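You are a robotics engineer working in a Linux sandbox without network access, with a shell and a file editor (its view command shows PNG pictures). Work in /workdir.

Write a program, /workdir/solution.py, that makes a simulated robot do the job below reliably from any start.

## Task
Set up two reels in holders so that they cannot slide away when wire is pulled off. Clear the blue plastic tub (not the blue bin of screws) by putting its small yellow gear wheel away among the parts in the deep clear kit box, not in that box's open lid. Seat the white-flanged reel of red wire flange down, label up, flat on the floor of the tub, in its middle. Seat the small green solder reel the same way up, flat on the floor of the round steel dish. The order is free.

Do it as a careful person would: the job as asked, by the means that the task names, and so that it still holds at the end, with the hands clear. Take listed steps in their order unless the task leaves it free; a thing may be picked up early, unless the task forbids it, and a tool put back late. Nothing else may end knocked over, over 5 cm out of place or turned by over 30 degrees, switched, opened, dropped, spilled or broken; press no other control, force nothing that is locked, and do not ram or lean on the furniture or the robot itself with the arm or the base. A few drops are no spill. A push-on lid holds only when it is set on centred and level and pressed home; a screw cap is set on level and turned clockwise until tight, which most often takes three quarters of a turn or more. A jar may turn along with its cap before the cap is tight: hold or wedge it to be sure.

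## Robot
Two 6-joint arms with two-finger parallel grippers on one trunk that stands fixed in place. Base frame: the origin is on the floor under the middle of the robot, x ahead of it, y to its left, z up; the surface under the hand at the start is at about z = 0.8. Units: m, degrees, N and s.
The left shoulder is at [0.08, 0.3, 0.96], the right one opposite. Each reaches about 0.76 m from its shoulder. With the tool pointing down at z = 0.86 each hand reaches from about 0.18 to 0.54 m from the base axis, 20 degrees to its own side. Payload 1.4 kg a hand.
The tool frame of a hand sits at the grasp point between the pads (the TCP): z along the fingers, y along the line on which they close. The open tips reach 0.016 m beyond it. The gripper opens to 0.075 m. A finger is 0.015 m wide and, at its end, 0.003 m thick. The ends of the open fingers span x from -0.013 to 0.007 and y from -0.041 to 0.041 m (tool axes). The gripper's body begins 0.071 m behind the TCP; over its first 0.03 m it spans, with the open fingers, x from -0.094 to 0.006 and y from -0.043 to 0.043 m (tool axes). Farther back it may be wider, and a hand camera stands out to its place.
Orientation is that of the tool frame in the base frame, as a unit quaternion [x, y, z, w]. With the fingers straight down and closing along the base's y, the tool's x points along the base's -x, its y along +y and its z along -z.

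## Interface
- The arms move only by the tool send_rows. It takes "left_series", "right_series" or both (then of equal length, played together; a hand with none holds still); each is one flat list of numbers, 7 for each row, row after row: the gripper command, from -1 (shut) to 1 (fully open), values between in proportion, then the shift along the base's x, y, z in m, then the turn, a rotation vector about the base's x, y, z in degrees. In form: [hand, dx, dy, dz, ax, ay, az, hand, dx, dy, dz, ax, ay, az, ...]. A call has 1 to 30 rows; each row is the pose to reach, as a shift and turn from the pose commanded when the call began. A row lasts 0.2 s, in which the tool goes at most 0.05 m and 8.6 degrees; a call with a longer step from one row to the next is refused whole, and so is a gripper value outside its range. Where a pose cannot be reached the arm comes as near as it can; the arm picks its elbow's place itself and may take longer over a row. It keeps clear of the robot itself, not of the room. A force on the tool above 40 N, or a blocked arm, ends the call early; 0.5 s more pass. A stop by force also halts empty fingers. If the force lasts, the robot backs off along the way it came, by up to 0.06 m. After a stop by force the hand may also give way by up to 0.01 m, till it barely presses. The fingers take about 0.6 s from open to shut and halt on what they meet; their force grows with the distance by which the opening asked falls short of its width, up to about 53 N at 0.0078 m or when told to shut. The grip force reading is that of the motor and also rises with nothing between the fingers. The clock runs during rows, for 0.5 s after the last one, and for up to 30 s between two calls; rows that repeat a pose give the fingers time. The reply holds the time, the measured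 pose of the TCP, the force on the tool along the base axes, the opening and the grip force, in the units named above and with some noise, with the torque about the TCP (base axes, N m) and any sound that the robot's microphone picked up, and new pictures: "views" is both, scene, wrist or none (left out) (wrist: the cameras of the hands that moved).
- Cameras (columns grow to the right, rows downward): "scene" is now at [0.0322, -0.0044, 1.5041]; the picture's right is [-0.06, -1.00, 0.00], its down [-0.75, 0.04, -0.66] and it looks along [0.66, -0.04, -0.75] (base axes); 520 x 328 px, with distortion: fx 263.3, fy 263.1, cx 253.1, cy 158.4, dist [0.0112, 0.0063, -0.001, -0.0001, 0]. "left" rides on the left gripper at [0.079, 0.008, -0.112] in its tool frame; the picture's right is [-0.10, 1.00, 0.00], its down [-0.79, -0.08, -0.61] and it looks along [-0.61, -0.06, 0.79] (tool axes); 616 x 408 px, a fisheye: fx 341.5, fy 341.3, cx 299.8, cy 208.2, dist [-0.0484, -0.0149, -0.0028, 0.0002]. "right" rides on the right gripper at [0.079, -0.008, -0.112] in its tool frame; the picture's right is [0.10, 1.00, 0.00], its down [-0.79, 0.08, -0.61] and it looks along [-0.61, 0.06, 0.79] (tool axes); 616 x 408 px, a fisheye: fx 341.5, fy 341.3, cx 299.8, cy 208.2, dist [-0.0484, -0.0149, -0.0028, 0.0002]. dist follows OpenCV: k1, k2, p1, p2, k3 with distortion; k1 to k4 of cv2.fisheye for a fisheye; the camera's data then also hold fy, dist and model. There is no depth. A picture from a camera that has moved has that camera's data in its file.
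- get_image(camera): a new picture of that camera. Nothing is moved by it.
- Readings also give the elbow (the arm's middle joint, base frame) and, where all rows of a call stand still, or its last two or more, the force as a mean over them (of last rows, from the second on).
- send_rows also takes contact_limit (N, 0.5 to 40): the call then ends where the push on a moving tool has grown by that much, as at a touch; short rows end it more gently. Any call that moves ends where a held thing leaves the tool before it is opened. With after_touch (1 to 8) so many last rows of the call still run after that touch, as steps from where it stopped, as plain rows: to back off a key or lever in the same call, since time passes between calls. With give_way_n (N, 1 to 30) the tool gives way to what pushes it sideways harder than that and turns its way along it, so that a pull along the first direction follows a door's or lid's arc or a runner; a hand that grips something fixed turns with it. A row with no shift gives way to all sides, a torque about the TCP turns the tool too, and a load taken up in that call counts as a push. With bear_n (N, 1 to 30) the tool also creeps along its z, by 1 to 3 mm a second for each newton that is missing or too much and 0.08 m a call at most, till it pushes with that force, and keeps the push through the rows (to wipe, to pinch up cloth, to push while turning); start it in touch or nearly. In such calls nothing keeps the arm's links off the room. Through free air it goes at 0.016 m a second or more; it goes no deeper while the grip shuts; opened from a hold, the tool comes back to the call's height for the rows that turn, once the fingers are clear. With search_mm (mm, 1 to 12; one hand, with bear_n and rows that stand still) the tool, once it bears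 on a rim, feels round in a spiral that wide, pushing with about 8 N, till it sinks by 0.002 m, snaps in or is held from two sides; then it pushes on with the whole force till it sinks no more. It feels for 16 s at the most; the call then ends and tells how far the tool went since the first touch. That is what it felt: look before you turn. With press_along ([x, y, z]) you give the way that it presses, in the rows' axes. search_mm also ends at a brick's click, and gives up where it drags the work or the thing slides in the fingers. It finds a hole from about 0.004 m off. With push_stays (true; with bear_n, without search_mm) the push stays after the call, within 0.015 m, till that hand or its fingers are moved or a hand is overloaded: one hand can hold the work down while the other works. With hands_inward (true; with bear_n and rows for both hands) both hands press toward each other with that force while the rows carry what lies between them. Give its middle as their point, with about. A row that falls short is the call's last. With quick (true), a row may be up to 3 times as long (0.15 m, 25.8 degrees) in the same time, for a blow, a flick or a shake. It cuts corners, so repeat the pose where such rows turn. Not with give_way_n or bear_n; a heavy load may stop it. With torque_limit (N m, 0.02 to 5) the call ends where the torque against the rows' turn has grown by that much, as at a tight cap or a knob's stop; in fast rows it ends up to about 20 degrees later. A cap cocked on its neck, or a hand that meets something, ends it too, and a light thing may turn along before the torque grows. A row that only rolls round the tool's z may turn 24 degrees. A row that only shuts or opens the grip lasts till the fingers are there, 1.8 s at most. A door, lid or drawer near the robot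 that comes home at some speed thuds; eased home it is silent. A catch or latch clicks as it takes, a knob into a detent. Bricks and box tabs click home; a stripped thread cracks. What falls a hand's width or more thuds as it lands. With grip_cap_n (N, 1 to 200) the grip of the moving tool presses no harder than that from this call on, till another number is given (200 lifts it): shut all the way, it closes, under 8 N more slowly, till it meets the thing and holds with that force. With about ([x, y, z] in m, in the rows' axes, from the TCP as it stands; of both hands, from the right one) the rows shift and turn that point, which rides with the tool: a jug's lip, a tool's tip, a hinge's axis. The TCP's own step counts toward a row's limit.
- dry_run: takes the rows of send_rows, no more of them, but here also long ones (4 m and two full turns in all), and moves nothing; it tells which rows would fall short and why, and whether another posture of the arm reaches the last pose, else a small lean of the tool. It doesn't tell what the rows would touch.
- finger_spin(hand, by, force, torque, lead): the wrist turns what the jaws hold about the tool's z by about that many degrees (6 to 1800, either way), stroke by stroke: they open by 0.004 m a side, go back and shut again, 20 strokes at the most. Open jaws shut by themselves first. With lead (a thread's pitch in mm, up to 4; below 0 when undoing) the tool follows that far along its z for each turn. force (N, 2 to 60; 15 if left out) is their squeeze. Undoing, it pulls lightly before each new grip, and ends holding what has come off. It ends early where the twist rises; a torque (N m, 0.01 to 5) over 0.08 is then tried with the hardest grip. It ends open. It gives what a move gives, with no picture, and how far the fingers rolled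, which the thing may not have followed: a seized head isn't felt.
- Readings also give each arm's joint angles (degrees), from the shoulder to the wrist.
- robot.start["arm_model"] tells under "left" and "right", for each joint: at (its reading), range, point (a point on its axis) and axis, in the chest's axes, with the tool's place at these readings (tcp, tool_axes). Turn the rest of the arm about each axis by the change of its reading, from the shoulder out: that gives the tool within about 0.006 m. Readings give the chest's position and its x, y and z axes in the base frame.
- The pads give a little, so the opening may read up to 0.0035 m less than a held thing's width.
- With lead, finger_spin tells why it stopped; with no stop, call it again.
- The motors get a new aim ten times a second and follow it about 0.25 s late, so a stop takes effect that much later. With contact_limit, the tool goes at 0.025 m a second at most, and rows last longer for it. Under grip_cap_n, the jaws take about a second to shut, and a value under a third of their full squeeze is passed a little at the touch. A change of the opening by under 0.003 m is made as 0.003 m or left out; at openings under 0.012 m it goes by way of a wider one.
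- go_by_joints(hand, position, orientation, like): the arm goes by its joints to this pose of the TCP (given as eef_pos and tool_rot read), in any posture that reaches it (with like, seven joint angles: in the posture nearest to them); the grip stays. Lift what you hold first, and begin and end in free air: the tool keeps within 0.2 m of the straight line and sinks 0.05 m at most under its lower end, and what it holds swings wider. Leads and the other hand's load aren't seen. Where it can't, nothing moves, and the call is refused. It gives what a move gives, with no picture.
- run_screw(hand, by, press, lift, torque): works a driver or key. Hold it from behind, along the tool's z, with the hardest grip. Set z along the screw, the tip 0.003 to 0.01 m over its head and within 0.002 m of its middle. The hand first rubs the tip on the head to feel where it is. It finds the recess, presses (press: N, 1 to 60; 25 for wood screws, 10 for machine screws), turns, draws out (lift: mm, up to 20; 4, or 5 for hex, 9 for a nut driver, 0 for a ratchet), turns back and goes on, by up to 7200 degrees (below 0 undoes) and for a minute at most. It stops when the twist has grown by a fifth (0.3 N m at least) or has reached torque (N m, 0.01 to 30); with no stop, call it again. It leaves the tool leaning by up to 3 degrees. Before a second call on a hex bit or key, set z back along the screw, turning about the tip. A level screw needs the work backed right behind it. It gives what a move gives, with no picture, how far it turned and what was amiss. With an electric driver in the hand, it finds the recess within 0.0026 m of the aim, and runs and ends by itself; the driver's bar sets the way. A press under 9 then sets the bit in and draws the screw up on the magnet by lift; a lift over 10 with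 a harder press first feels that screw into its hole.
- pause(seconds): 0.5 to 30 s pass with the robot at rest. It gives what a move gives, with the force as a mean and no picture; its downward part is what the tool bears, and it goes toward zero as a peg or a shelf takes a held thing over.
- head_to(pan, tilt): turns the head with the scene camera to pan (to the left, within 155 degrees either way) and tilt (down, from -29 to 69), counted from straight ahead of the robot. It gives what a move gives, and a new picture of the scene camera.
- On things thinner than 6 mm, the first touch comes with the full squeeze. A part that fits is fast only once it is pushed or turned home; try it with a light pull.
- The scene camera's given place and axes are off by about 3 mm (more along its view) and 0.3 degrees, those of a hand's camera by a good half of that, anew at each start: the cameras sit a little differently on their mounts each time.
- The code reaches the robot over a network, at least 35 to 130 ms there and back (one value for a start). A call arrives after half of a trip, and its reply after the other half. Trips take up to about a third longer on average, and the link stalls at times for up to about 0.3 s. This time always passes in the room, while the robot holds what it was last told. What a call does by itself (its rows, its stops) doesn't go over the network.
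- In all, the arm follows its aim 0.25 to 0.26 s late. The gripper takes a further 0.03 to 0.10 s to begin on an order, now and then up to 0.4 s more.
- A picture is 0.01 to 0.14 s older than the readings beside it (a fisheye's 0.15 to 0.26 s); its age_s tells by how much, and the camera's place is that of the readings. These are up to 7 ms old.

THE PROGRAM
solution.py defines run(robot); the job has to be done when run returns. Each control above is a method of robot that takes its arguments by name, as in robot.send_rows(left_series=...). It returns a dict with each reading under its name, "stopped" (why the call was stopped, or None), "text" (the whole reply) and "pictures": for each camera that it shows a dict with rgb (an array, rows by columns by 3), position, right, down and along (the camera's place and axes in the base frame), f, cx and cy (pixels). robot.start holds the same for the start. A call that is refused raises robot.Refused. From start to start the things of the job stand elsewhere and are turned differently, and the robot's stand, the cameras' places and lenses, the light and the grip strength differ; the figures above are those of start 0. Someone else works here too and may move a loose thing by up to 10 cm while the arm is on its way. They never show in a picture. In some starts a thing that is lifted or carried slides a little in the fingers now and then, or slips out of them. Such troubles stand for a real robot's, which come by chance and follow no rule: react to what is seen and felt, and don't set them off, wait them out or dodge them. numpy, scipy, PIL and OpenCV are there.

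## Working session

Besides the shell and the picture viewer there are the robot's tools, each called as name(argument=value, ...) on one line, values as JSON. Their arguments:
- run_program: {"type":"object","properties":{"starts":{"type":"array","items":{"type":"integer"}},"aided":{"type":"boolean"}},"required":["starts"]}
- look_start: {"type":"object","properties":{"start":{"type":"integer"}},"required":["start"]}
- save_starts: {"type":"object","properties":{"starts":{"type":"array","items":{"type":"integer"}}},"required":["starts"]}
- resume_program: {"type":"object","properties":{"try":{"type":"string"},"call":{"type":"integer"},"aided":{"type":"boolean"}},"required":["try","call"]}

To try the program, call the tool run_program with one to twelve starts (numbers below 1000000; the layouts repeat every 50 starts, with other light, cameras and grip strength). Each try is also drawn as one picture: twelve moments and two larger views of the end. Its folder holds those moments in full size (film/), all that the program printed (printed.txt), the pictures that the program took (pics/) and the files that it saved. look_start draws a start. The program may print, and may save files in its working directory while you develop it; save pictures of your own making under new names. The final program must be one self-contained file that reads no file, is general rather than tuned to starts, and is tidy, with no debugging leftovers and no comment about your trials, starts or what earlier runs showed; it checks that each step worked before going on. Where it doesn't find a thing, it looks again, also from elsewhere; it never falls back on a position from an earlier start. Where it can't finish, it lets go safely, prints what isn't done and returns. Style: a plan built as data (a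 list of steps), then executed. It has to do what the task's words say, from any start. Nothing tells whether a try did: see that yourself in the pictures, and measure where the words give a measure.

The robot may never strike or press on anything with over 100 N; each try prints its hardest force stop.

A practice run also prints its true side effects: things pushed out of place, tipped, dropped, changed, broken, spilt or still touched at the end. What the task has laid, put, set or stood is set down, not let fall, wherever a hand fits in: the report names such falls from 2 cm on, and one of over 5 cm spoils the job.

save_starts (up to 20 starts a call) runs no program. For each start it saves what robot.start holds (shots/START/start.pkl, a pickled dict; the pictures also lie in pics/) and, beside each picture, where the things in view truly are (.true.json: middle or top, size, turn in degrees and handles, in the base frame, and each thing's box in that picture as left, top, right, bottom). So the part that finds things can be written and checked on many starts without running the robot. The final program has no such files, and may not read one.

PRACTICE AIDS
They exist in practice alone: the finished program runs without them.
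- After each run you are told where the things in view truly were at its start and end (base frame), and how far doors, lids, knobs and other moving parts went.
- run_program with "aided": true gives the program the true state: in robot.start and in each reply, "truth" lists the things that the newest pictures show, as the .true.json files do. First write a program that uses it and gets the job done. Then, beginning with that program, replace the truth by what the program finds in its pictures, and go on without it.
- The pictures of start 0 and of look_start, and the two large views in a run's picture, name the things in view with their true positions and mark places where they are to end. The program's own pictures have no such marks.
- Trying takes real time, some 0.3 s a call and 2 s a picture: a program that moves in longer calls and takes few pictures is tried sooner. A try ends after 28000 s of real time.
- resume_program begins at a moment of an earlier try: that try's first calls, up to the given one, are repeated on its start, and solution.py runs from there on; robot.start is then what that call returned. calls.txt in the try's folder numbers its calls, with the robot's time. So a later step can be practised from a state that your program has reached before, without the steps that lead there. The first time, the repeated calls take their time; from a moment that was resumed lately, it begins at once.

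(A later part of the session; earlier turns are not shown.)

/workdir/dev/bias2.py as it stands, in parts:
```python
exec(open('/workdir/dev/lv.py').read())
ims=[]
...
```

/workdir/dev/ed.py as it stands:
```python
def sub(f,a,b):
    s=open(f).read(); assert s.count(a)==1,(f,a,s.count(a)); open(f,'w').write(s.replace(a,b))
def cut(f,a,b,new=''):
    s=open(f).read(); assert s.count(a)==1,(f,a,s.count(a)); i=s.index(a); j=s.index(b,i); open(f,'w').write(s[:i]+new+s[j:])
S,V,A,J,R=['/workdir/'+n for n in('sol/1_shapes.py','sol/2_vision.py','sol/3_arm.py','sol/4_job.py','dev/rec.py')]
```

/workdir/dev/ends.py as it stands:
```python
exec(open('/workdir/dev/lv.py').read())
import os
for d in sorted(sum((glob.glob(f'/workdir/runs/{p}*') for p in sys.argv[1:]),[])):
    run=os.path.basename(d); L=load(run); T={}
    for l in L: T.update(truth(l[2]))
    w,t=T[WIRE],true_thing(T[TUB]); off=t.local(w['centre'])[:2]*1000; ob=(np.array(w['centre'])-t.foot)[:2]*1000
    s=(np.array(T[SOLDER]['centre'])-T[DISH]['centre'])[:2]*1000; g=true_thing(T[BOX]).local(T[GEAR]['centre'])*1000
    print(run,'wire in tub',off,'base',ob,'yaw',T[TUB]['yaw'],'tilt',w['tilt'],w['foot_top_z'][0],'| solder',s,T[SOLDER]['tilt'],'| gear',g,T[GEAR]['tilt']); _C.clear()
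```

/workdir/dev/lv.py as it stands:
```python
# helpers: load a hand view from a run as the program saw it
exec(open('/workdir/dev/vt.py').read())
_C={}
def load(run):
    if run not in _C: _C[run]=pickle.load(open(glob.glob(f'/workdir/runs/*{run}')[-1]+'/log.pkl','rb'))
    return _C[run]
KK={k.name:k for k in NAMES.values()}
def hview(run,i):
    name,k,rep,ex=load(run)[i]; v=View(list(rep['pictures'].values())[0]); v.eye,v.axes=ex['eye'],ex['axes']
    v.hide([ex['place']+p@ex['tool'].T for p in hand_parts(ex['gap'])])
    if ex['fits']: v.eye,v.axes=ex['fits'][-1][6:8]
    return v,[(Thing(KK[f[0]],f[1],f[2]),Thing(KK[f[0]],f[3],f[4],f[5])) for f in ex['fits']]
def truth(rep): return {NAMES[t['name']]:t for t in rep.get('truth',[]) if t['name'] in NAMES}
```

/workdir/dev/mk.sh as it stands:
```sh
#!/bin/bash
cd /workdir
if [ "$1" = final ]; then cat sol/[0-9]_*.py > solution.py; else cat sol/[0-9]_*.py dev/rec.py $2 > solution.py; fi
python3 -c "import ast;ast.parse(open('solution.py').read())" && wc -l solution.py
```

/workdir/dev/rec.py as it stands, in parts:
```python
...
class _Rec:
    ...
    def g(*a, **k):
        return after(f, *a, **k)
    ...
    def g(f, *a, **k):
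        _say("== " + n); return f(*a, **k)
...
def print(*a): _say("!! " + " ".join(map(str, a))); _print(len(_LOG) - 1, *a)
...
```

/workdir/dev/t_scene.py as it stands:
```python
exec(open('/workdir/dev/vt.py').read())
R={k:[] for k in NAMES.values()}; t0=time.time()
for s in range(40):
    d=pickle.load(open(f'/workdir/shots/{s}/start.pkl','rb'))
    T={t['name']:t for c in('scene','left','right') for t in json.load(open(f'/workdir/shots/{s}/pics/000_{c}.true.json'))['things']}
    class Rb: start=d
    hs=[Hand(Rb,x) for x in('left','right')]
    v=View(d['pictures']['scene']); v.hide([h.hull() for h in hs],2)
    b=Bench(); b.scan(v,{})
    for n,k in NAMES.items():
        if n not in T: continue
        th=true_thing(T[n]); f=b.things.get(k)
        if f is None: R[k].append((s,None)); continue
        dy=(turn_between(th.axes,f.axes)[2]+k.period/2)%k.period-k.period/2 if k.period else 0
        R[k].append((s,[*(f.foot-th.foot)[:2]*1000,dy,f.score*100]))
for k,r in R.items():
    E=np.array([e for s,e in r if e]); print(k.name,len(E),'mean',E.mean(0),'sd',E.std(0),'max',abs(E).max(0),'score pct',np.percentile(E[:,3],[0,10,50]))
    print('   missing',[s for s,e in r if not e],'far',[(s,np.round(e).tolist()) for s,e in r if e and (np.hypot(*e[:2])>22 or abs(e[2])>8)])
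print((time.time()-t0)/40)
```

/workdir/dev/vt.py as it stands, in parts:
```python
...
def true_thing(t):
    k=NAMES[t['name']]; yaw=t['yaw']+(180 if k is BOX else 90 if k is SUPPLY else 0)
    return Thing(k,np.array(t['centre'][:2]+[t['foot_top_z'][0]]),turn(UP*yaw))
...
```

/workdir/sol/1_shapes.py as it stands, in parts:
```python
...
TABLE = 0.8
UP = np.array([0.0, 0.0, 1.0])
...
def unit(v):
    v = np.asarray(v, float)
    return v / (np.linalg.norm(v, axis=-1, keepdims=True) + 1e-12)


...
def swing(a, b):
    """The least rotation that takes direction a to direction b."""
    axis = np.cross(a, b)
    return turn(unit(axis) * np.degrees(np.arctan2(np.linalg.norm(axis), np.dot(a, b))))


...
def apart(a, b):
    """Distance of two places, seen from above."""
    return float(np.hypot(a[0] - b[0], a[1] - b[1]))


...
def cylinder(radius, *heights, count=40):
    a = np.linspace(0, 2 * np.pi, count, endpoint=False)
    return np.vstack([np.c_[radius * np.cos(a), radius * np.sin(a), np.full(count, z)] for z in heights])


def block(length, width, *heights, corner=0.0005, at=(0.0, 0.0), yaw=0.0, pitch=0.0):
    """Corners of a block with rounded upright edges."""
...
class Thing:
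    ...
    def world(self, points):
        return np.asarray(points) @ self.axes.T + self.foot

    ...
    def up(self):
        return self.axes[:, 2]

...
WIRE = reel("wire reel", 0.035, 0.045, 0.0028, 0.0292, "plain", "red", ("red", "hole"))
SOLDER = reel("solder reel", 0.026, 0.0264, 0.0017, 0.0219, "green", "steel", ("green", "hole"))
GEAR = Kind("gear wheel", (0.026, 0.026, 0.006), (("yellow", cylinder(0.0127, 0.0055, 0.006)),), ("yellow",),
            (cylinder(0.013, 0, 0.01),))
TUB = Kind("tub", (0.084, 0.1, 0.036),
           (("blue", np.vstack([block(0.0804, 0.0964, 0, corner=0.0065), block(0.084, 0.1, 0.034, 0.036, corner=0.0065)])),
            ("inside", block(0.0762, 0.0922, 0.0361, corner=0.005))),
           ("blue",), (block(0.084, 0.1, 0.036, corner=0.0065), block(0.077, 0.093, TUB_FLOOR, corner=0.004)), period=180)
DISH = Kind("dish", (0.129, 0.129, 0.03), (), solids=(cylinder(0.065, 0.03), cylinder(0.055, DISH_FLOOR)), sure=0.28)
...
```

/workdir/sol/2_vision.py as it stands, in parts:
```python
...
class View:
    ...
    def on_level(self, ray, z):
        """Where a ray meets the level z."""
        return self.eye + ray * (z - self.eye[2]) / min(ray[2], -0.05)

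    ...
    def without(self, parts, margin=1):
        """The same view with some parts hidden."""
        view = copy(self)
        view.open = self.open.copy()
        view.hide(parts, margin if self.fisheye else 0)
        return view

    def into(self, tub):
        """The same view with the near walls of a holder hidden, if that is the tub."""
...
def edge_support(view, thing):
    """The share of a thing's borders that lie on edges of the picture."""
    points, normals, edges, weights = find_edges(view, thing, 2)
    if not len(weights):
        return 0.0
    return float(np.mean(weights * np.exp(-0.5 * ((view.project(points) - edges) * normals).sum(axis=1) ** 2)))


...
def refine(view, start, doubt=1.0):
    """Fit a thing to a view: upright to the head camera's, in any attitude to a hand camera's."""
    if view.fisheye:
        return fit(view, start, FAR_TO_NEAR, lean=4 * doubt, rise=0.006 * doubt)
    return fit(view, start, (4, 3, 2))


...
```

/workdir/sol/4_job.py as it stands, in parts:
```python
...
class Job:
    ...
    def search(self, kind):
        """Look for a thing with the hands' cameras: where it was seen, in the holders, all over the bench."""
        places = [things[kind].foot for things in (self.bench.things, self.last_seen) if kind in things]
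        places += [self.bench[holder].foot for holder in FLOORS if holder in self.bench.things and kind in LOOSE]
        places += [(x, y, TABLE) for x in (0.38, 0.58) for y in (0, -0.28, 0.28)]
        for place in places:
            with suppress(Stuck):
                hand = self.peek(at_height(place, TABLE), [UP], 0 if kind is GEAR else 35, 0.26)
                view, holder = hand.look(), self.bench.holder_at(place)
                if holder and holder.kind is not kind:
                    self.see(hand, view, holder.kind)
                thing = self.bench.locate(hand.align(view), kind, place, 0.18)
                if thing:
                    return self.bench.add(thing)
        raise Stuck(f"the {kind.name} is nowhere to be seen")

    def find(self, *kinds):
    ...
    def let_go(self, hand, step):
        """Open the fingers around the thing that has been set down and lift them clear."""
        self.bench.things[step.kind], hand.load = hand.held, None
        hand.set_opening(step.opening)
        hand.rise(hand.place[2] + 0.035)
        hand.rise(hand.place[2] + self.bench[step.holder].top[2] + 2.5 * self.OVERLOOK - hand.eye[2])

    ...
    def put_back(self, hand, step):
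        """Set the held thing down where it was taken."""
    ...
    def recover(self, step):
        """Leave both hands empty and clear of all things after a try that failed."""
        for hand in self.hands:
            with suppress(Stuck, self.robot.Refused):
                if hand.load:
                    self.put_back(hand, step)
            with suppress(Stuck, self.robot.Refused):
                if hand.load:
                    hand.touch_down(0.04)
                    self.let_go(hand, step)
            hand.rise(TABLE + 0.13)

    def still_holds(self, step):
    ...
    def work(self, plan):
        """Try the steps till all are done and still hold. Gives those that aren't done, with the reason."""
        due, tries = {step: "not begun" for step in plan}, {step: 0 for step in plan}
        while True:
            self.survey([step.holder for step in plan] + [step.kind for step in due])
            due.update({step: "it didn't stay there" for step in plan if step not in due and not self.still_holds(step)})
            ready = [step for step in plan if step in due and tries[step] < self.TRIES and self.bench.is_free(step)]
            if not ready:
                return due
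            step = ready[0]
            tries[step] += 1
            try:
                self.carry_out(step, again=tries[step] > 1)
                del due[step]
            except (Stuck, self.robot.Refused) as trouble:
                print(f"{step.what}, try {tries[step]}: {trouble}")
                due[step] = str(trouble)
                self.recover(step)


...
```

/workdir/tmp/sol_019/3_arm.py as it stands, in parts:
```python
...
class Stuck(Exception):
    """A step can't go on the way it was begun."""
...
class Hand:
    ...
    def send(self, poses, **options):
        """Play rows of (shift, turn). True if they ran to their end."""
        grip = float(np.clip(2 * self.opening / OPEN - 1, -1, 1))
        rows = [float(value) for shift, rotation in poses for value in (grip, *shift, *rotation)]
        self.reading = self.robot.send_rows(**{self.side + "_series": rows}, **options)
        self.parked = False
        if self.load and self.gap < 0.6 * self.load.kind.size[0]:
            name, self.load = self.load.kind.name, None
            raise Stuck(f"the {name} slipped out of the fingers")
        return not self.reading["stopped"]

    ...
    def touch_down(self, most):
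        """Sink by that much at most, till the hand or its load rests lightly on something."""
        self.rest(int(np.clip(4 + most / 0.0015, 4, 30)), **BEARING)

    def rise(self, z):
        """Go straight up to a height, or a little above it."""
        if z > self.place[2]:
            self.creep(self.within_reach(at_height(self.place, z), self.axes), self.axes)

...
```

View /workdir/tmp/m.png

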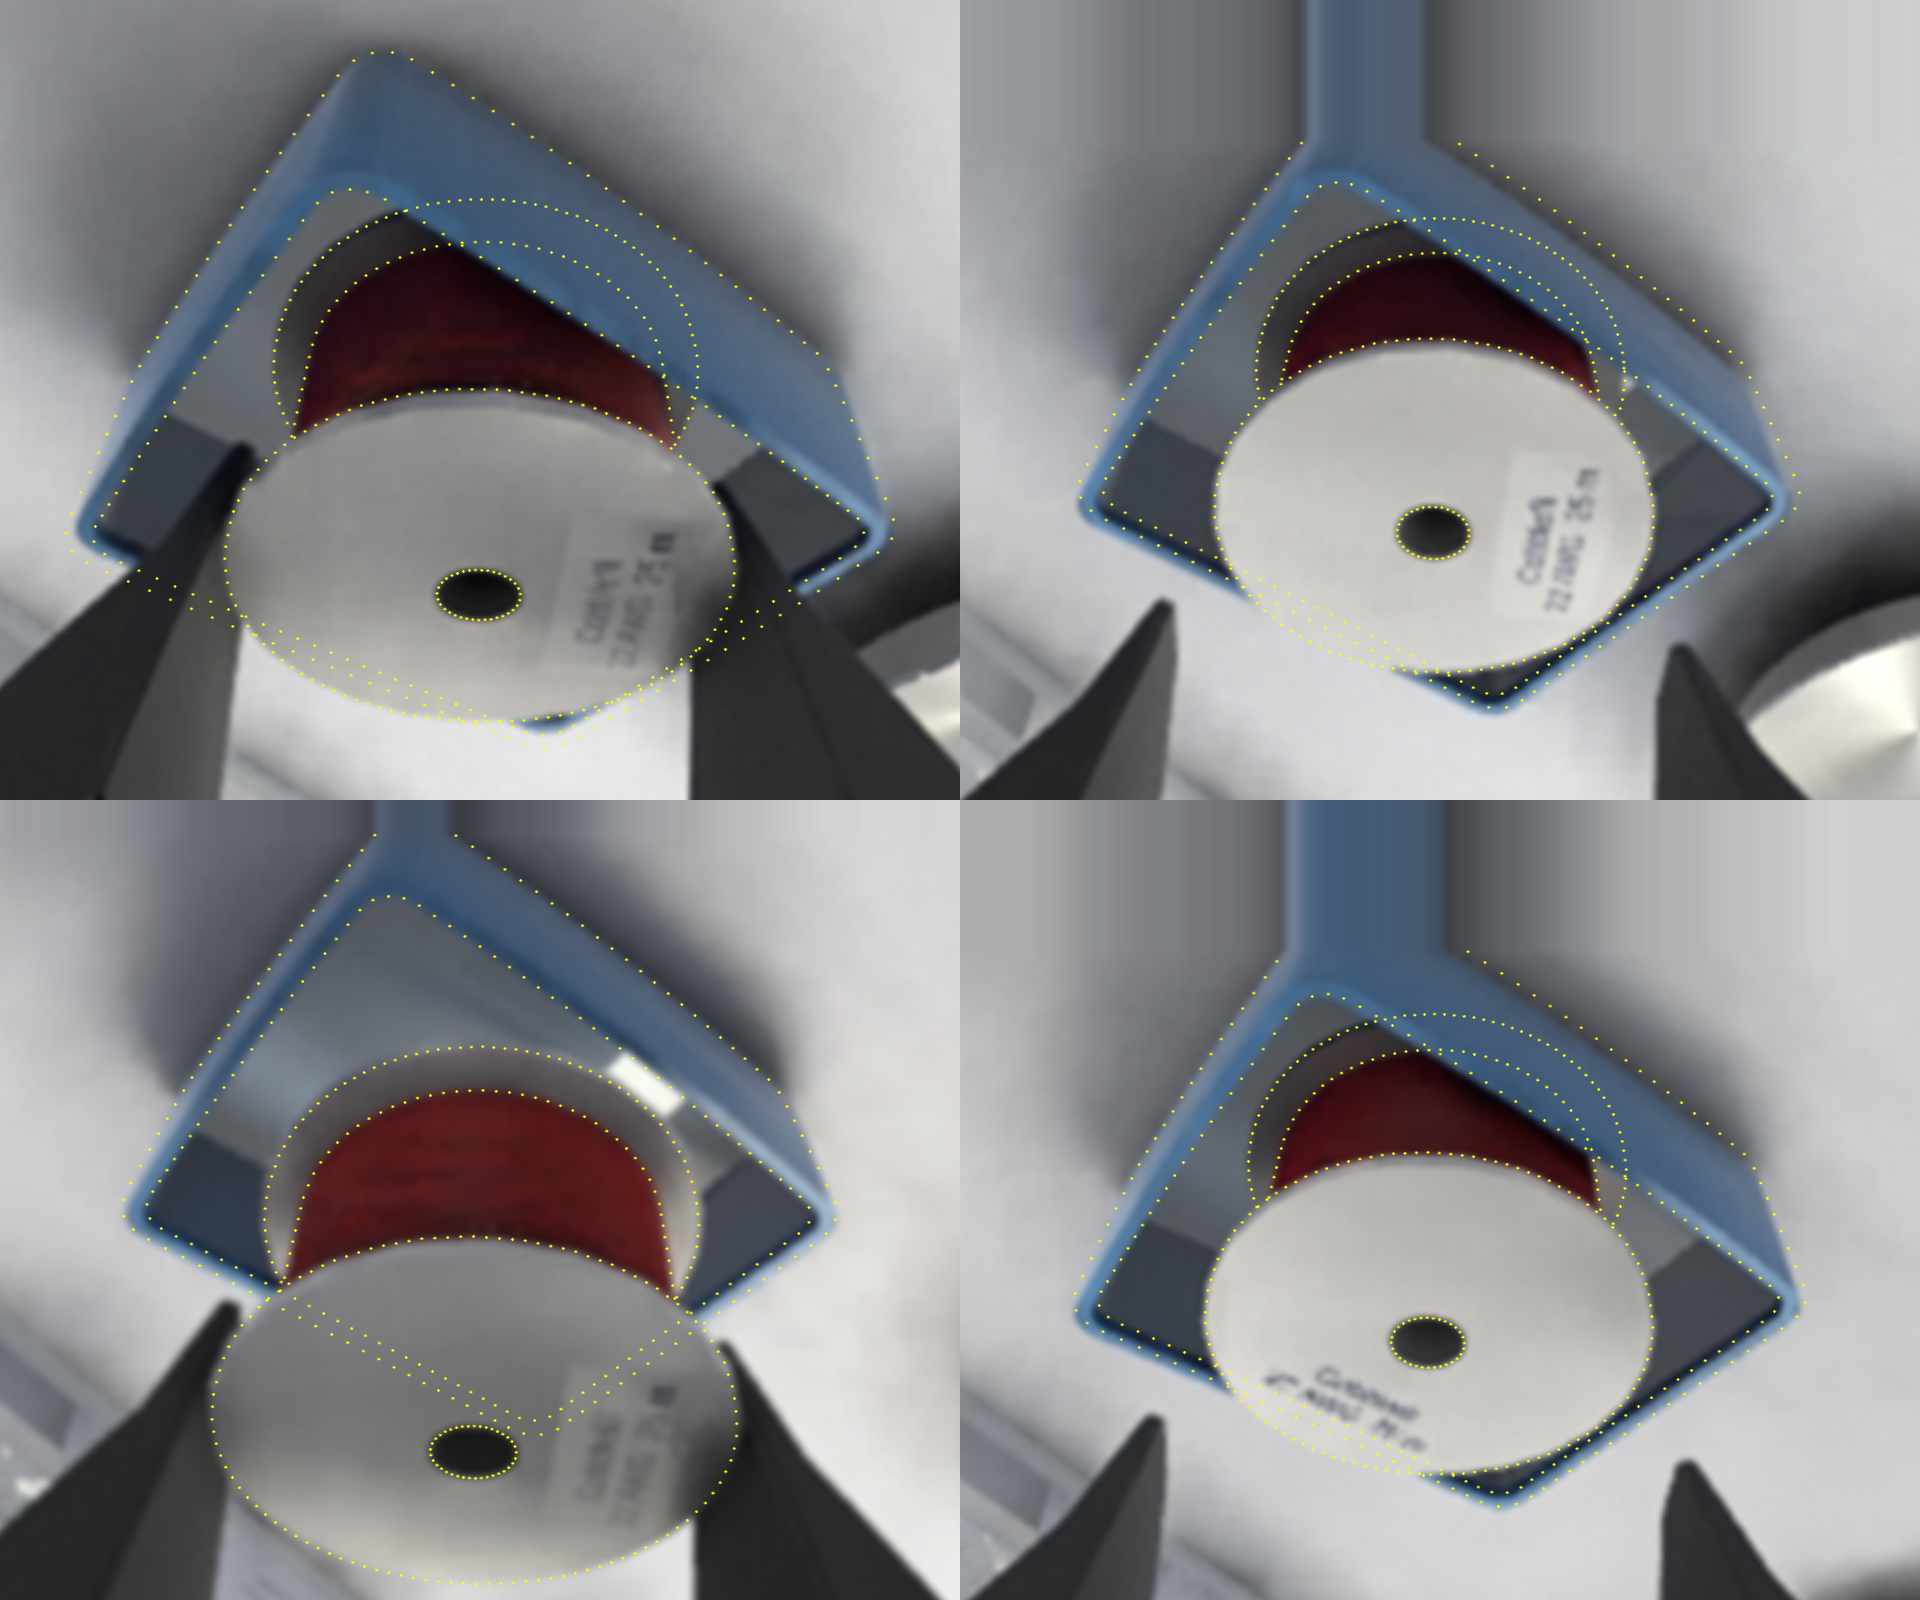

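```bash
cd /workdir; cat > dev/bias3.py <<'E'
exec(open('/workdir/dev/lv.py').read())
import os
S=[];G=[]
for d in sorted(glob.glob('/workdir/runs/012*')+glob.glob('/workdir/runs/019*')):
    run=os.path.basename(d); L=load(run); ng=0
    for i,l in enumerate(L):
        F=l[3].get('fits') or []; T=truth(l[2]); names={f[0] for f in F}
        if not l[3].get('side') or 'tub' not in names or TUB not in T: continue
        for K in (WIRE,GEAR):
            if K.name in names and K in T and apart(T[K]['centre'],T[TUB]['centre'])<0.02:
                v,F=hview(run,i); w=max([b for a,b in F if b.kind is K],key=lambda t:t.score*edge_support(v,t)); t=max([b for a,b in F if b.kind is TUB],key=lambda t:t.score)
                tr=np.array(T[K]['centre'][:2]+[np.mean(T[K]['foot_top_z'])])-true_thing(T[TUB]).foot
                if K is GEAR:
                    ng+=1
                    if ng>3: continue
                (S if K is WIRE else G).append((v.without([w.world(K.solids[0])],3),v,w,t,tr))
    _C.clear()
def tub(o,i,b):
    return replace(TUB,parts=(("blue", np.vstack([block(0.0804+b, 0.0964+b, 0, corner=0.0065), block(0.084+o, 0.1+o, 0.034, 0.036, corner=0.0065)])),("inside", block(0.0762+i, 0.0922+i, 0.0361, corner=0.005))))
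print(len(S),len(G))
for o,i,b in ((0,0,0),(.001,.001,.001),(.002,.002,.002),(.001,.002,.001),(.0015,.002,.001),(.002,.002,0),(.002,.003,.002),(.001,.003,.001)):
    K=tub(o,i,b); E=[];E2=[]
    for v,_,w,t,tr in S:
        n=refine(v,replace(t,kind=K)); E.append([*(swing(n.up,UP)@(w.middle-n.foot)-tr)*1000,n.support*100,n.score*100,np.degrees(np.arccos(n.up@w.up))])
    for v,v0,w,t,tr in G:
        n=refine(v,replace(t,kind=K)); g=refine(v0.into(t),replace(w,foot=v0.on_level(unit(w.top-v0.eye),n.foot[2]+.01)-UP*.006,axes=n.axes)); E2.append([*(swing(n.up,UP)@(g.foot+UP*.005-n.foot)-tr)*1000,n.support*100])
    print(o,i,b,'wire',np.median(E,0),np.subtract(*np.percentile(E,[84,16],axis=0))[:3]/2,'gear',np.median(E2,0),np.subtract(*np.percentile(E2,[84,16],axis=0))[:3]/2)
E
python3 dev/bias3.py
```

```text
77 40
0 0 0 wire [ 3.   2.6 -2.  72.1 96.2  0.6] [1.2 0.7 0.8] gear [-0.1 -0.2  0.6 63.9] [0.4 0.2 1.4]
0.001 0.001 0.001 wire [ 2.1  1.9 -0.8 72.9 96.3  0.5] [1.1 0.8 1. ] gear [-1.  -0.5  1.6 64.6] [0.4 0.2 1.3]
0.002 0.002 0.002 wire [ 1.1  1.3  0.5 73.1 96.5  0.6] [1.  0.8 1.1] gear [-1.9 -0.7  2.3 66.1] [0.4 0.2 1.5]
0.001 0.002 0.001 wire [ 1.6  1.4 -0.4 75.1 96.8  0.9] [0.9 0.7 1.1] gear [-1.3 -0.4  1.5 69.8] [0.4 0.2 1.2]
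0.0015 0.002 0.001 wire [ 1.5  1.3 -0.2 74.7 96.8  0.9] [0.9 0.7 1.1] gear [-1.5 -0.6  2.  68. ] [0.4 0.2 1.2]
0.002 0.002 0 wire [ 1.7  1.5 -0.4 74.3 96.6  1.5] [0.7 0.7 1.1] gear [-1.3 -0.6  2.  67. ] [0.4 0.2 0.9]
0.002 0.003 0.002 wire [ 0.5  0.7  0.8 75.2 97.   1. ] [0.8 0.7 1.1] gear [-2.2 -0.7  2.4 71.5] [0.3 0.2 1.2]
0.001 0.003 0.001 wire [ 1.1  0.9 -0.4 72.4 96.8  1.5] [0.8 0.7 0.9] gear [-1.5 -0.5  1.6 71.8] [0.4 0.1 1. ]
```

```bash
cd /workdir; cat > /tmp/e2.py <<'E'
exec(open('/workdir/dev/ed.py').read())
sub(S,'''           (("blue", np.vstack([block(0.0804, 0.0964, 0, corner=0.0065), block(0.084, 0.1, 0.034, 0.036, corner=0.0065)])),
            ("inside", block(0.0762, 0.0922, 0.0361, corner=0.005))),
''','''           (("blue", np.vstack([block(0.0824, 0.0984, 0, corner=0.0065),
                                block(0.086, 0.102, 0.034, 0.036, corner=0.0065)])),
            ("inside", block(0.0792, 0.0952, 0.0361, corner=0.005))),
''')
sub(S,'cylinder(0.0127, 0.0055, 0.006)','cylinder(0.013, 0.0055, 0.006)')
E
python3 /tmp/e2.py; sed -i 's/^for o,i,b in .*/for o,i,b in ((.002,.003,.002),):/; s/g=refine(v0.into(t),replace(w,/g=refine(v0.into(n),replace(w,kind=GEAR,/' dev/bias3.py; python3 dev/bias3.py; python3 dev/t_scene.py | grep -A1 -E "^(tub|gear)"
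```

```text
77 40
0.002 0.003 0.002 wire [ 0.5  0.7  0.8 75.2 97.   1. ] [0.8 0.7 1.1] gear [-0.2 -0.1 -0.2 71.5] [0.5 0.1 1. ]
gear wheel 40 mean [ 1.   1.6  0.  85.9] sd [4.1 2.8 0.  1.5] max [13.   7.6  0.  88.3] score pct [81.3 84.  86.1]
   missing [] far []
tub 40 mean [ 2.7  1.2  0.1 86.9] sd [4.1 3.  0.3 3.5] max [14.2  7.4  0.6 93. ] score pct [78.9 83.1 86.5]
   missing [] far []
```

```bash
cd /workdir; cat > /tmp/e3.py <<'E'
exec(open('/workdir/dev/ed.py').read())
sub(A,'''        self.reading = self.robot.send_rows(**{self.side + "_series": rows}, **options)
''','''        try:
            self.reading = self.robot.send_rows(**{self.side + "_series": rows}, **options)
        except self.robot.Refused as refusal:
            raise Stuck(f"a move of the {self.side} arm was refused: {refusal}") from refusal
''')
sub(J,'''            with suppress(Stuck, self.robot.Refused):
                if hand.load:
                    self.put_back(hand, step)
            with suppress(Stuck, self.robot.Refused):
                if hand.load:
                    hand.touch_down(0.04)
                    self.let_go(hand, step)
            hand.rise(TABLE + 0.13)
''','''            with suppress(Stuck):
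                if hand.load:
                    self.put_back(hand, step)
            with suppress(Stuck):
                if hand.load:
                    hand.touch_down(0.04)
                    self.let_go(hand, step)
            with suppress(Stuck):
                hand.rise(TABLE + 0.13)
''')
sub(J,"except (Stuck, self.robot.Refused) as trouble:","except Stuck as trouble:")
E
python3 /tmp/e3.py; dev/mk.sh dev
```

```text
1592 solution.py
```

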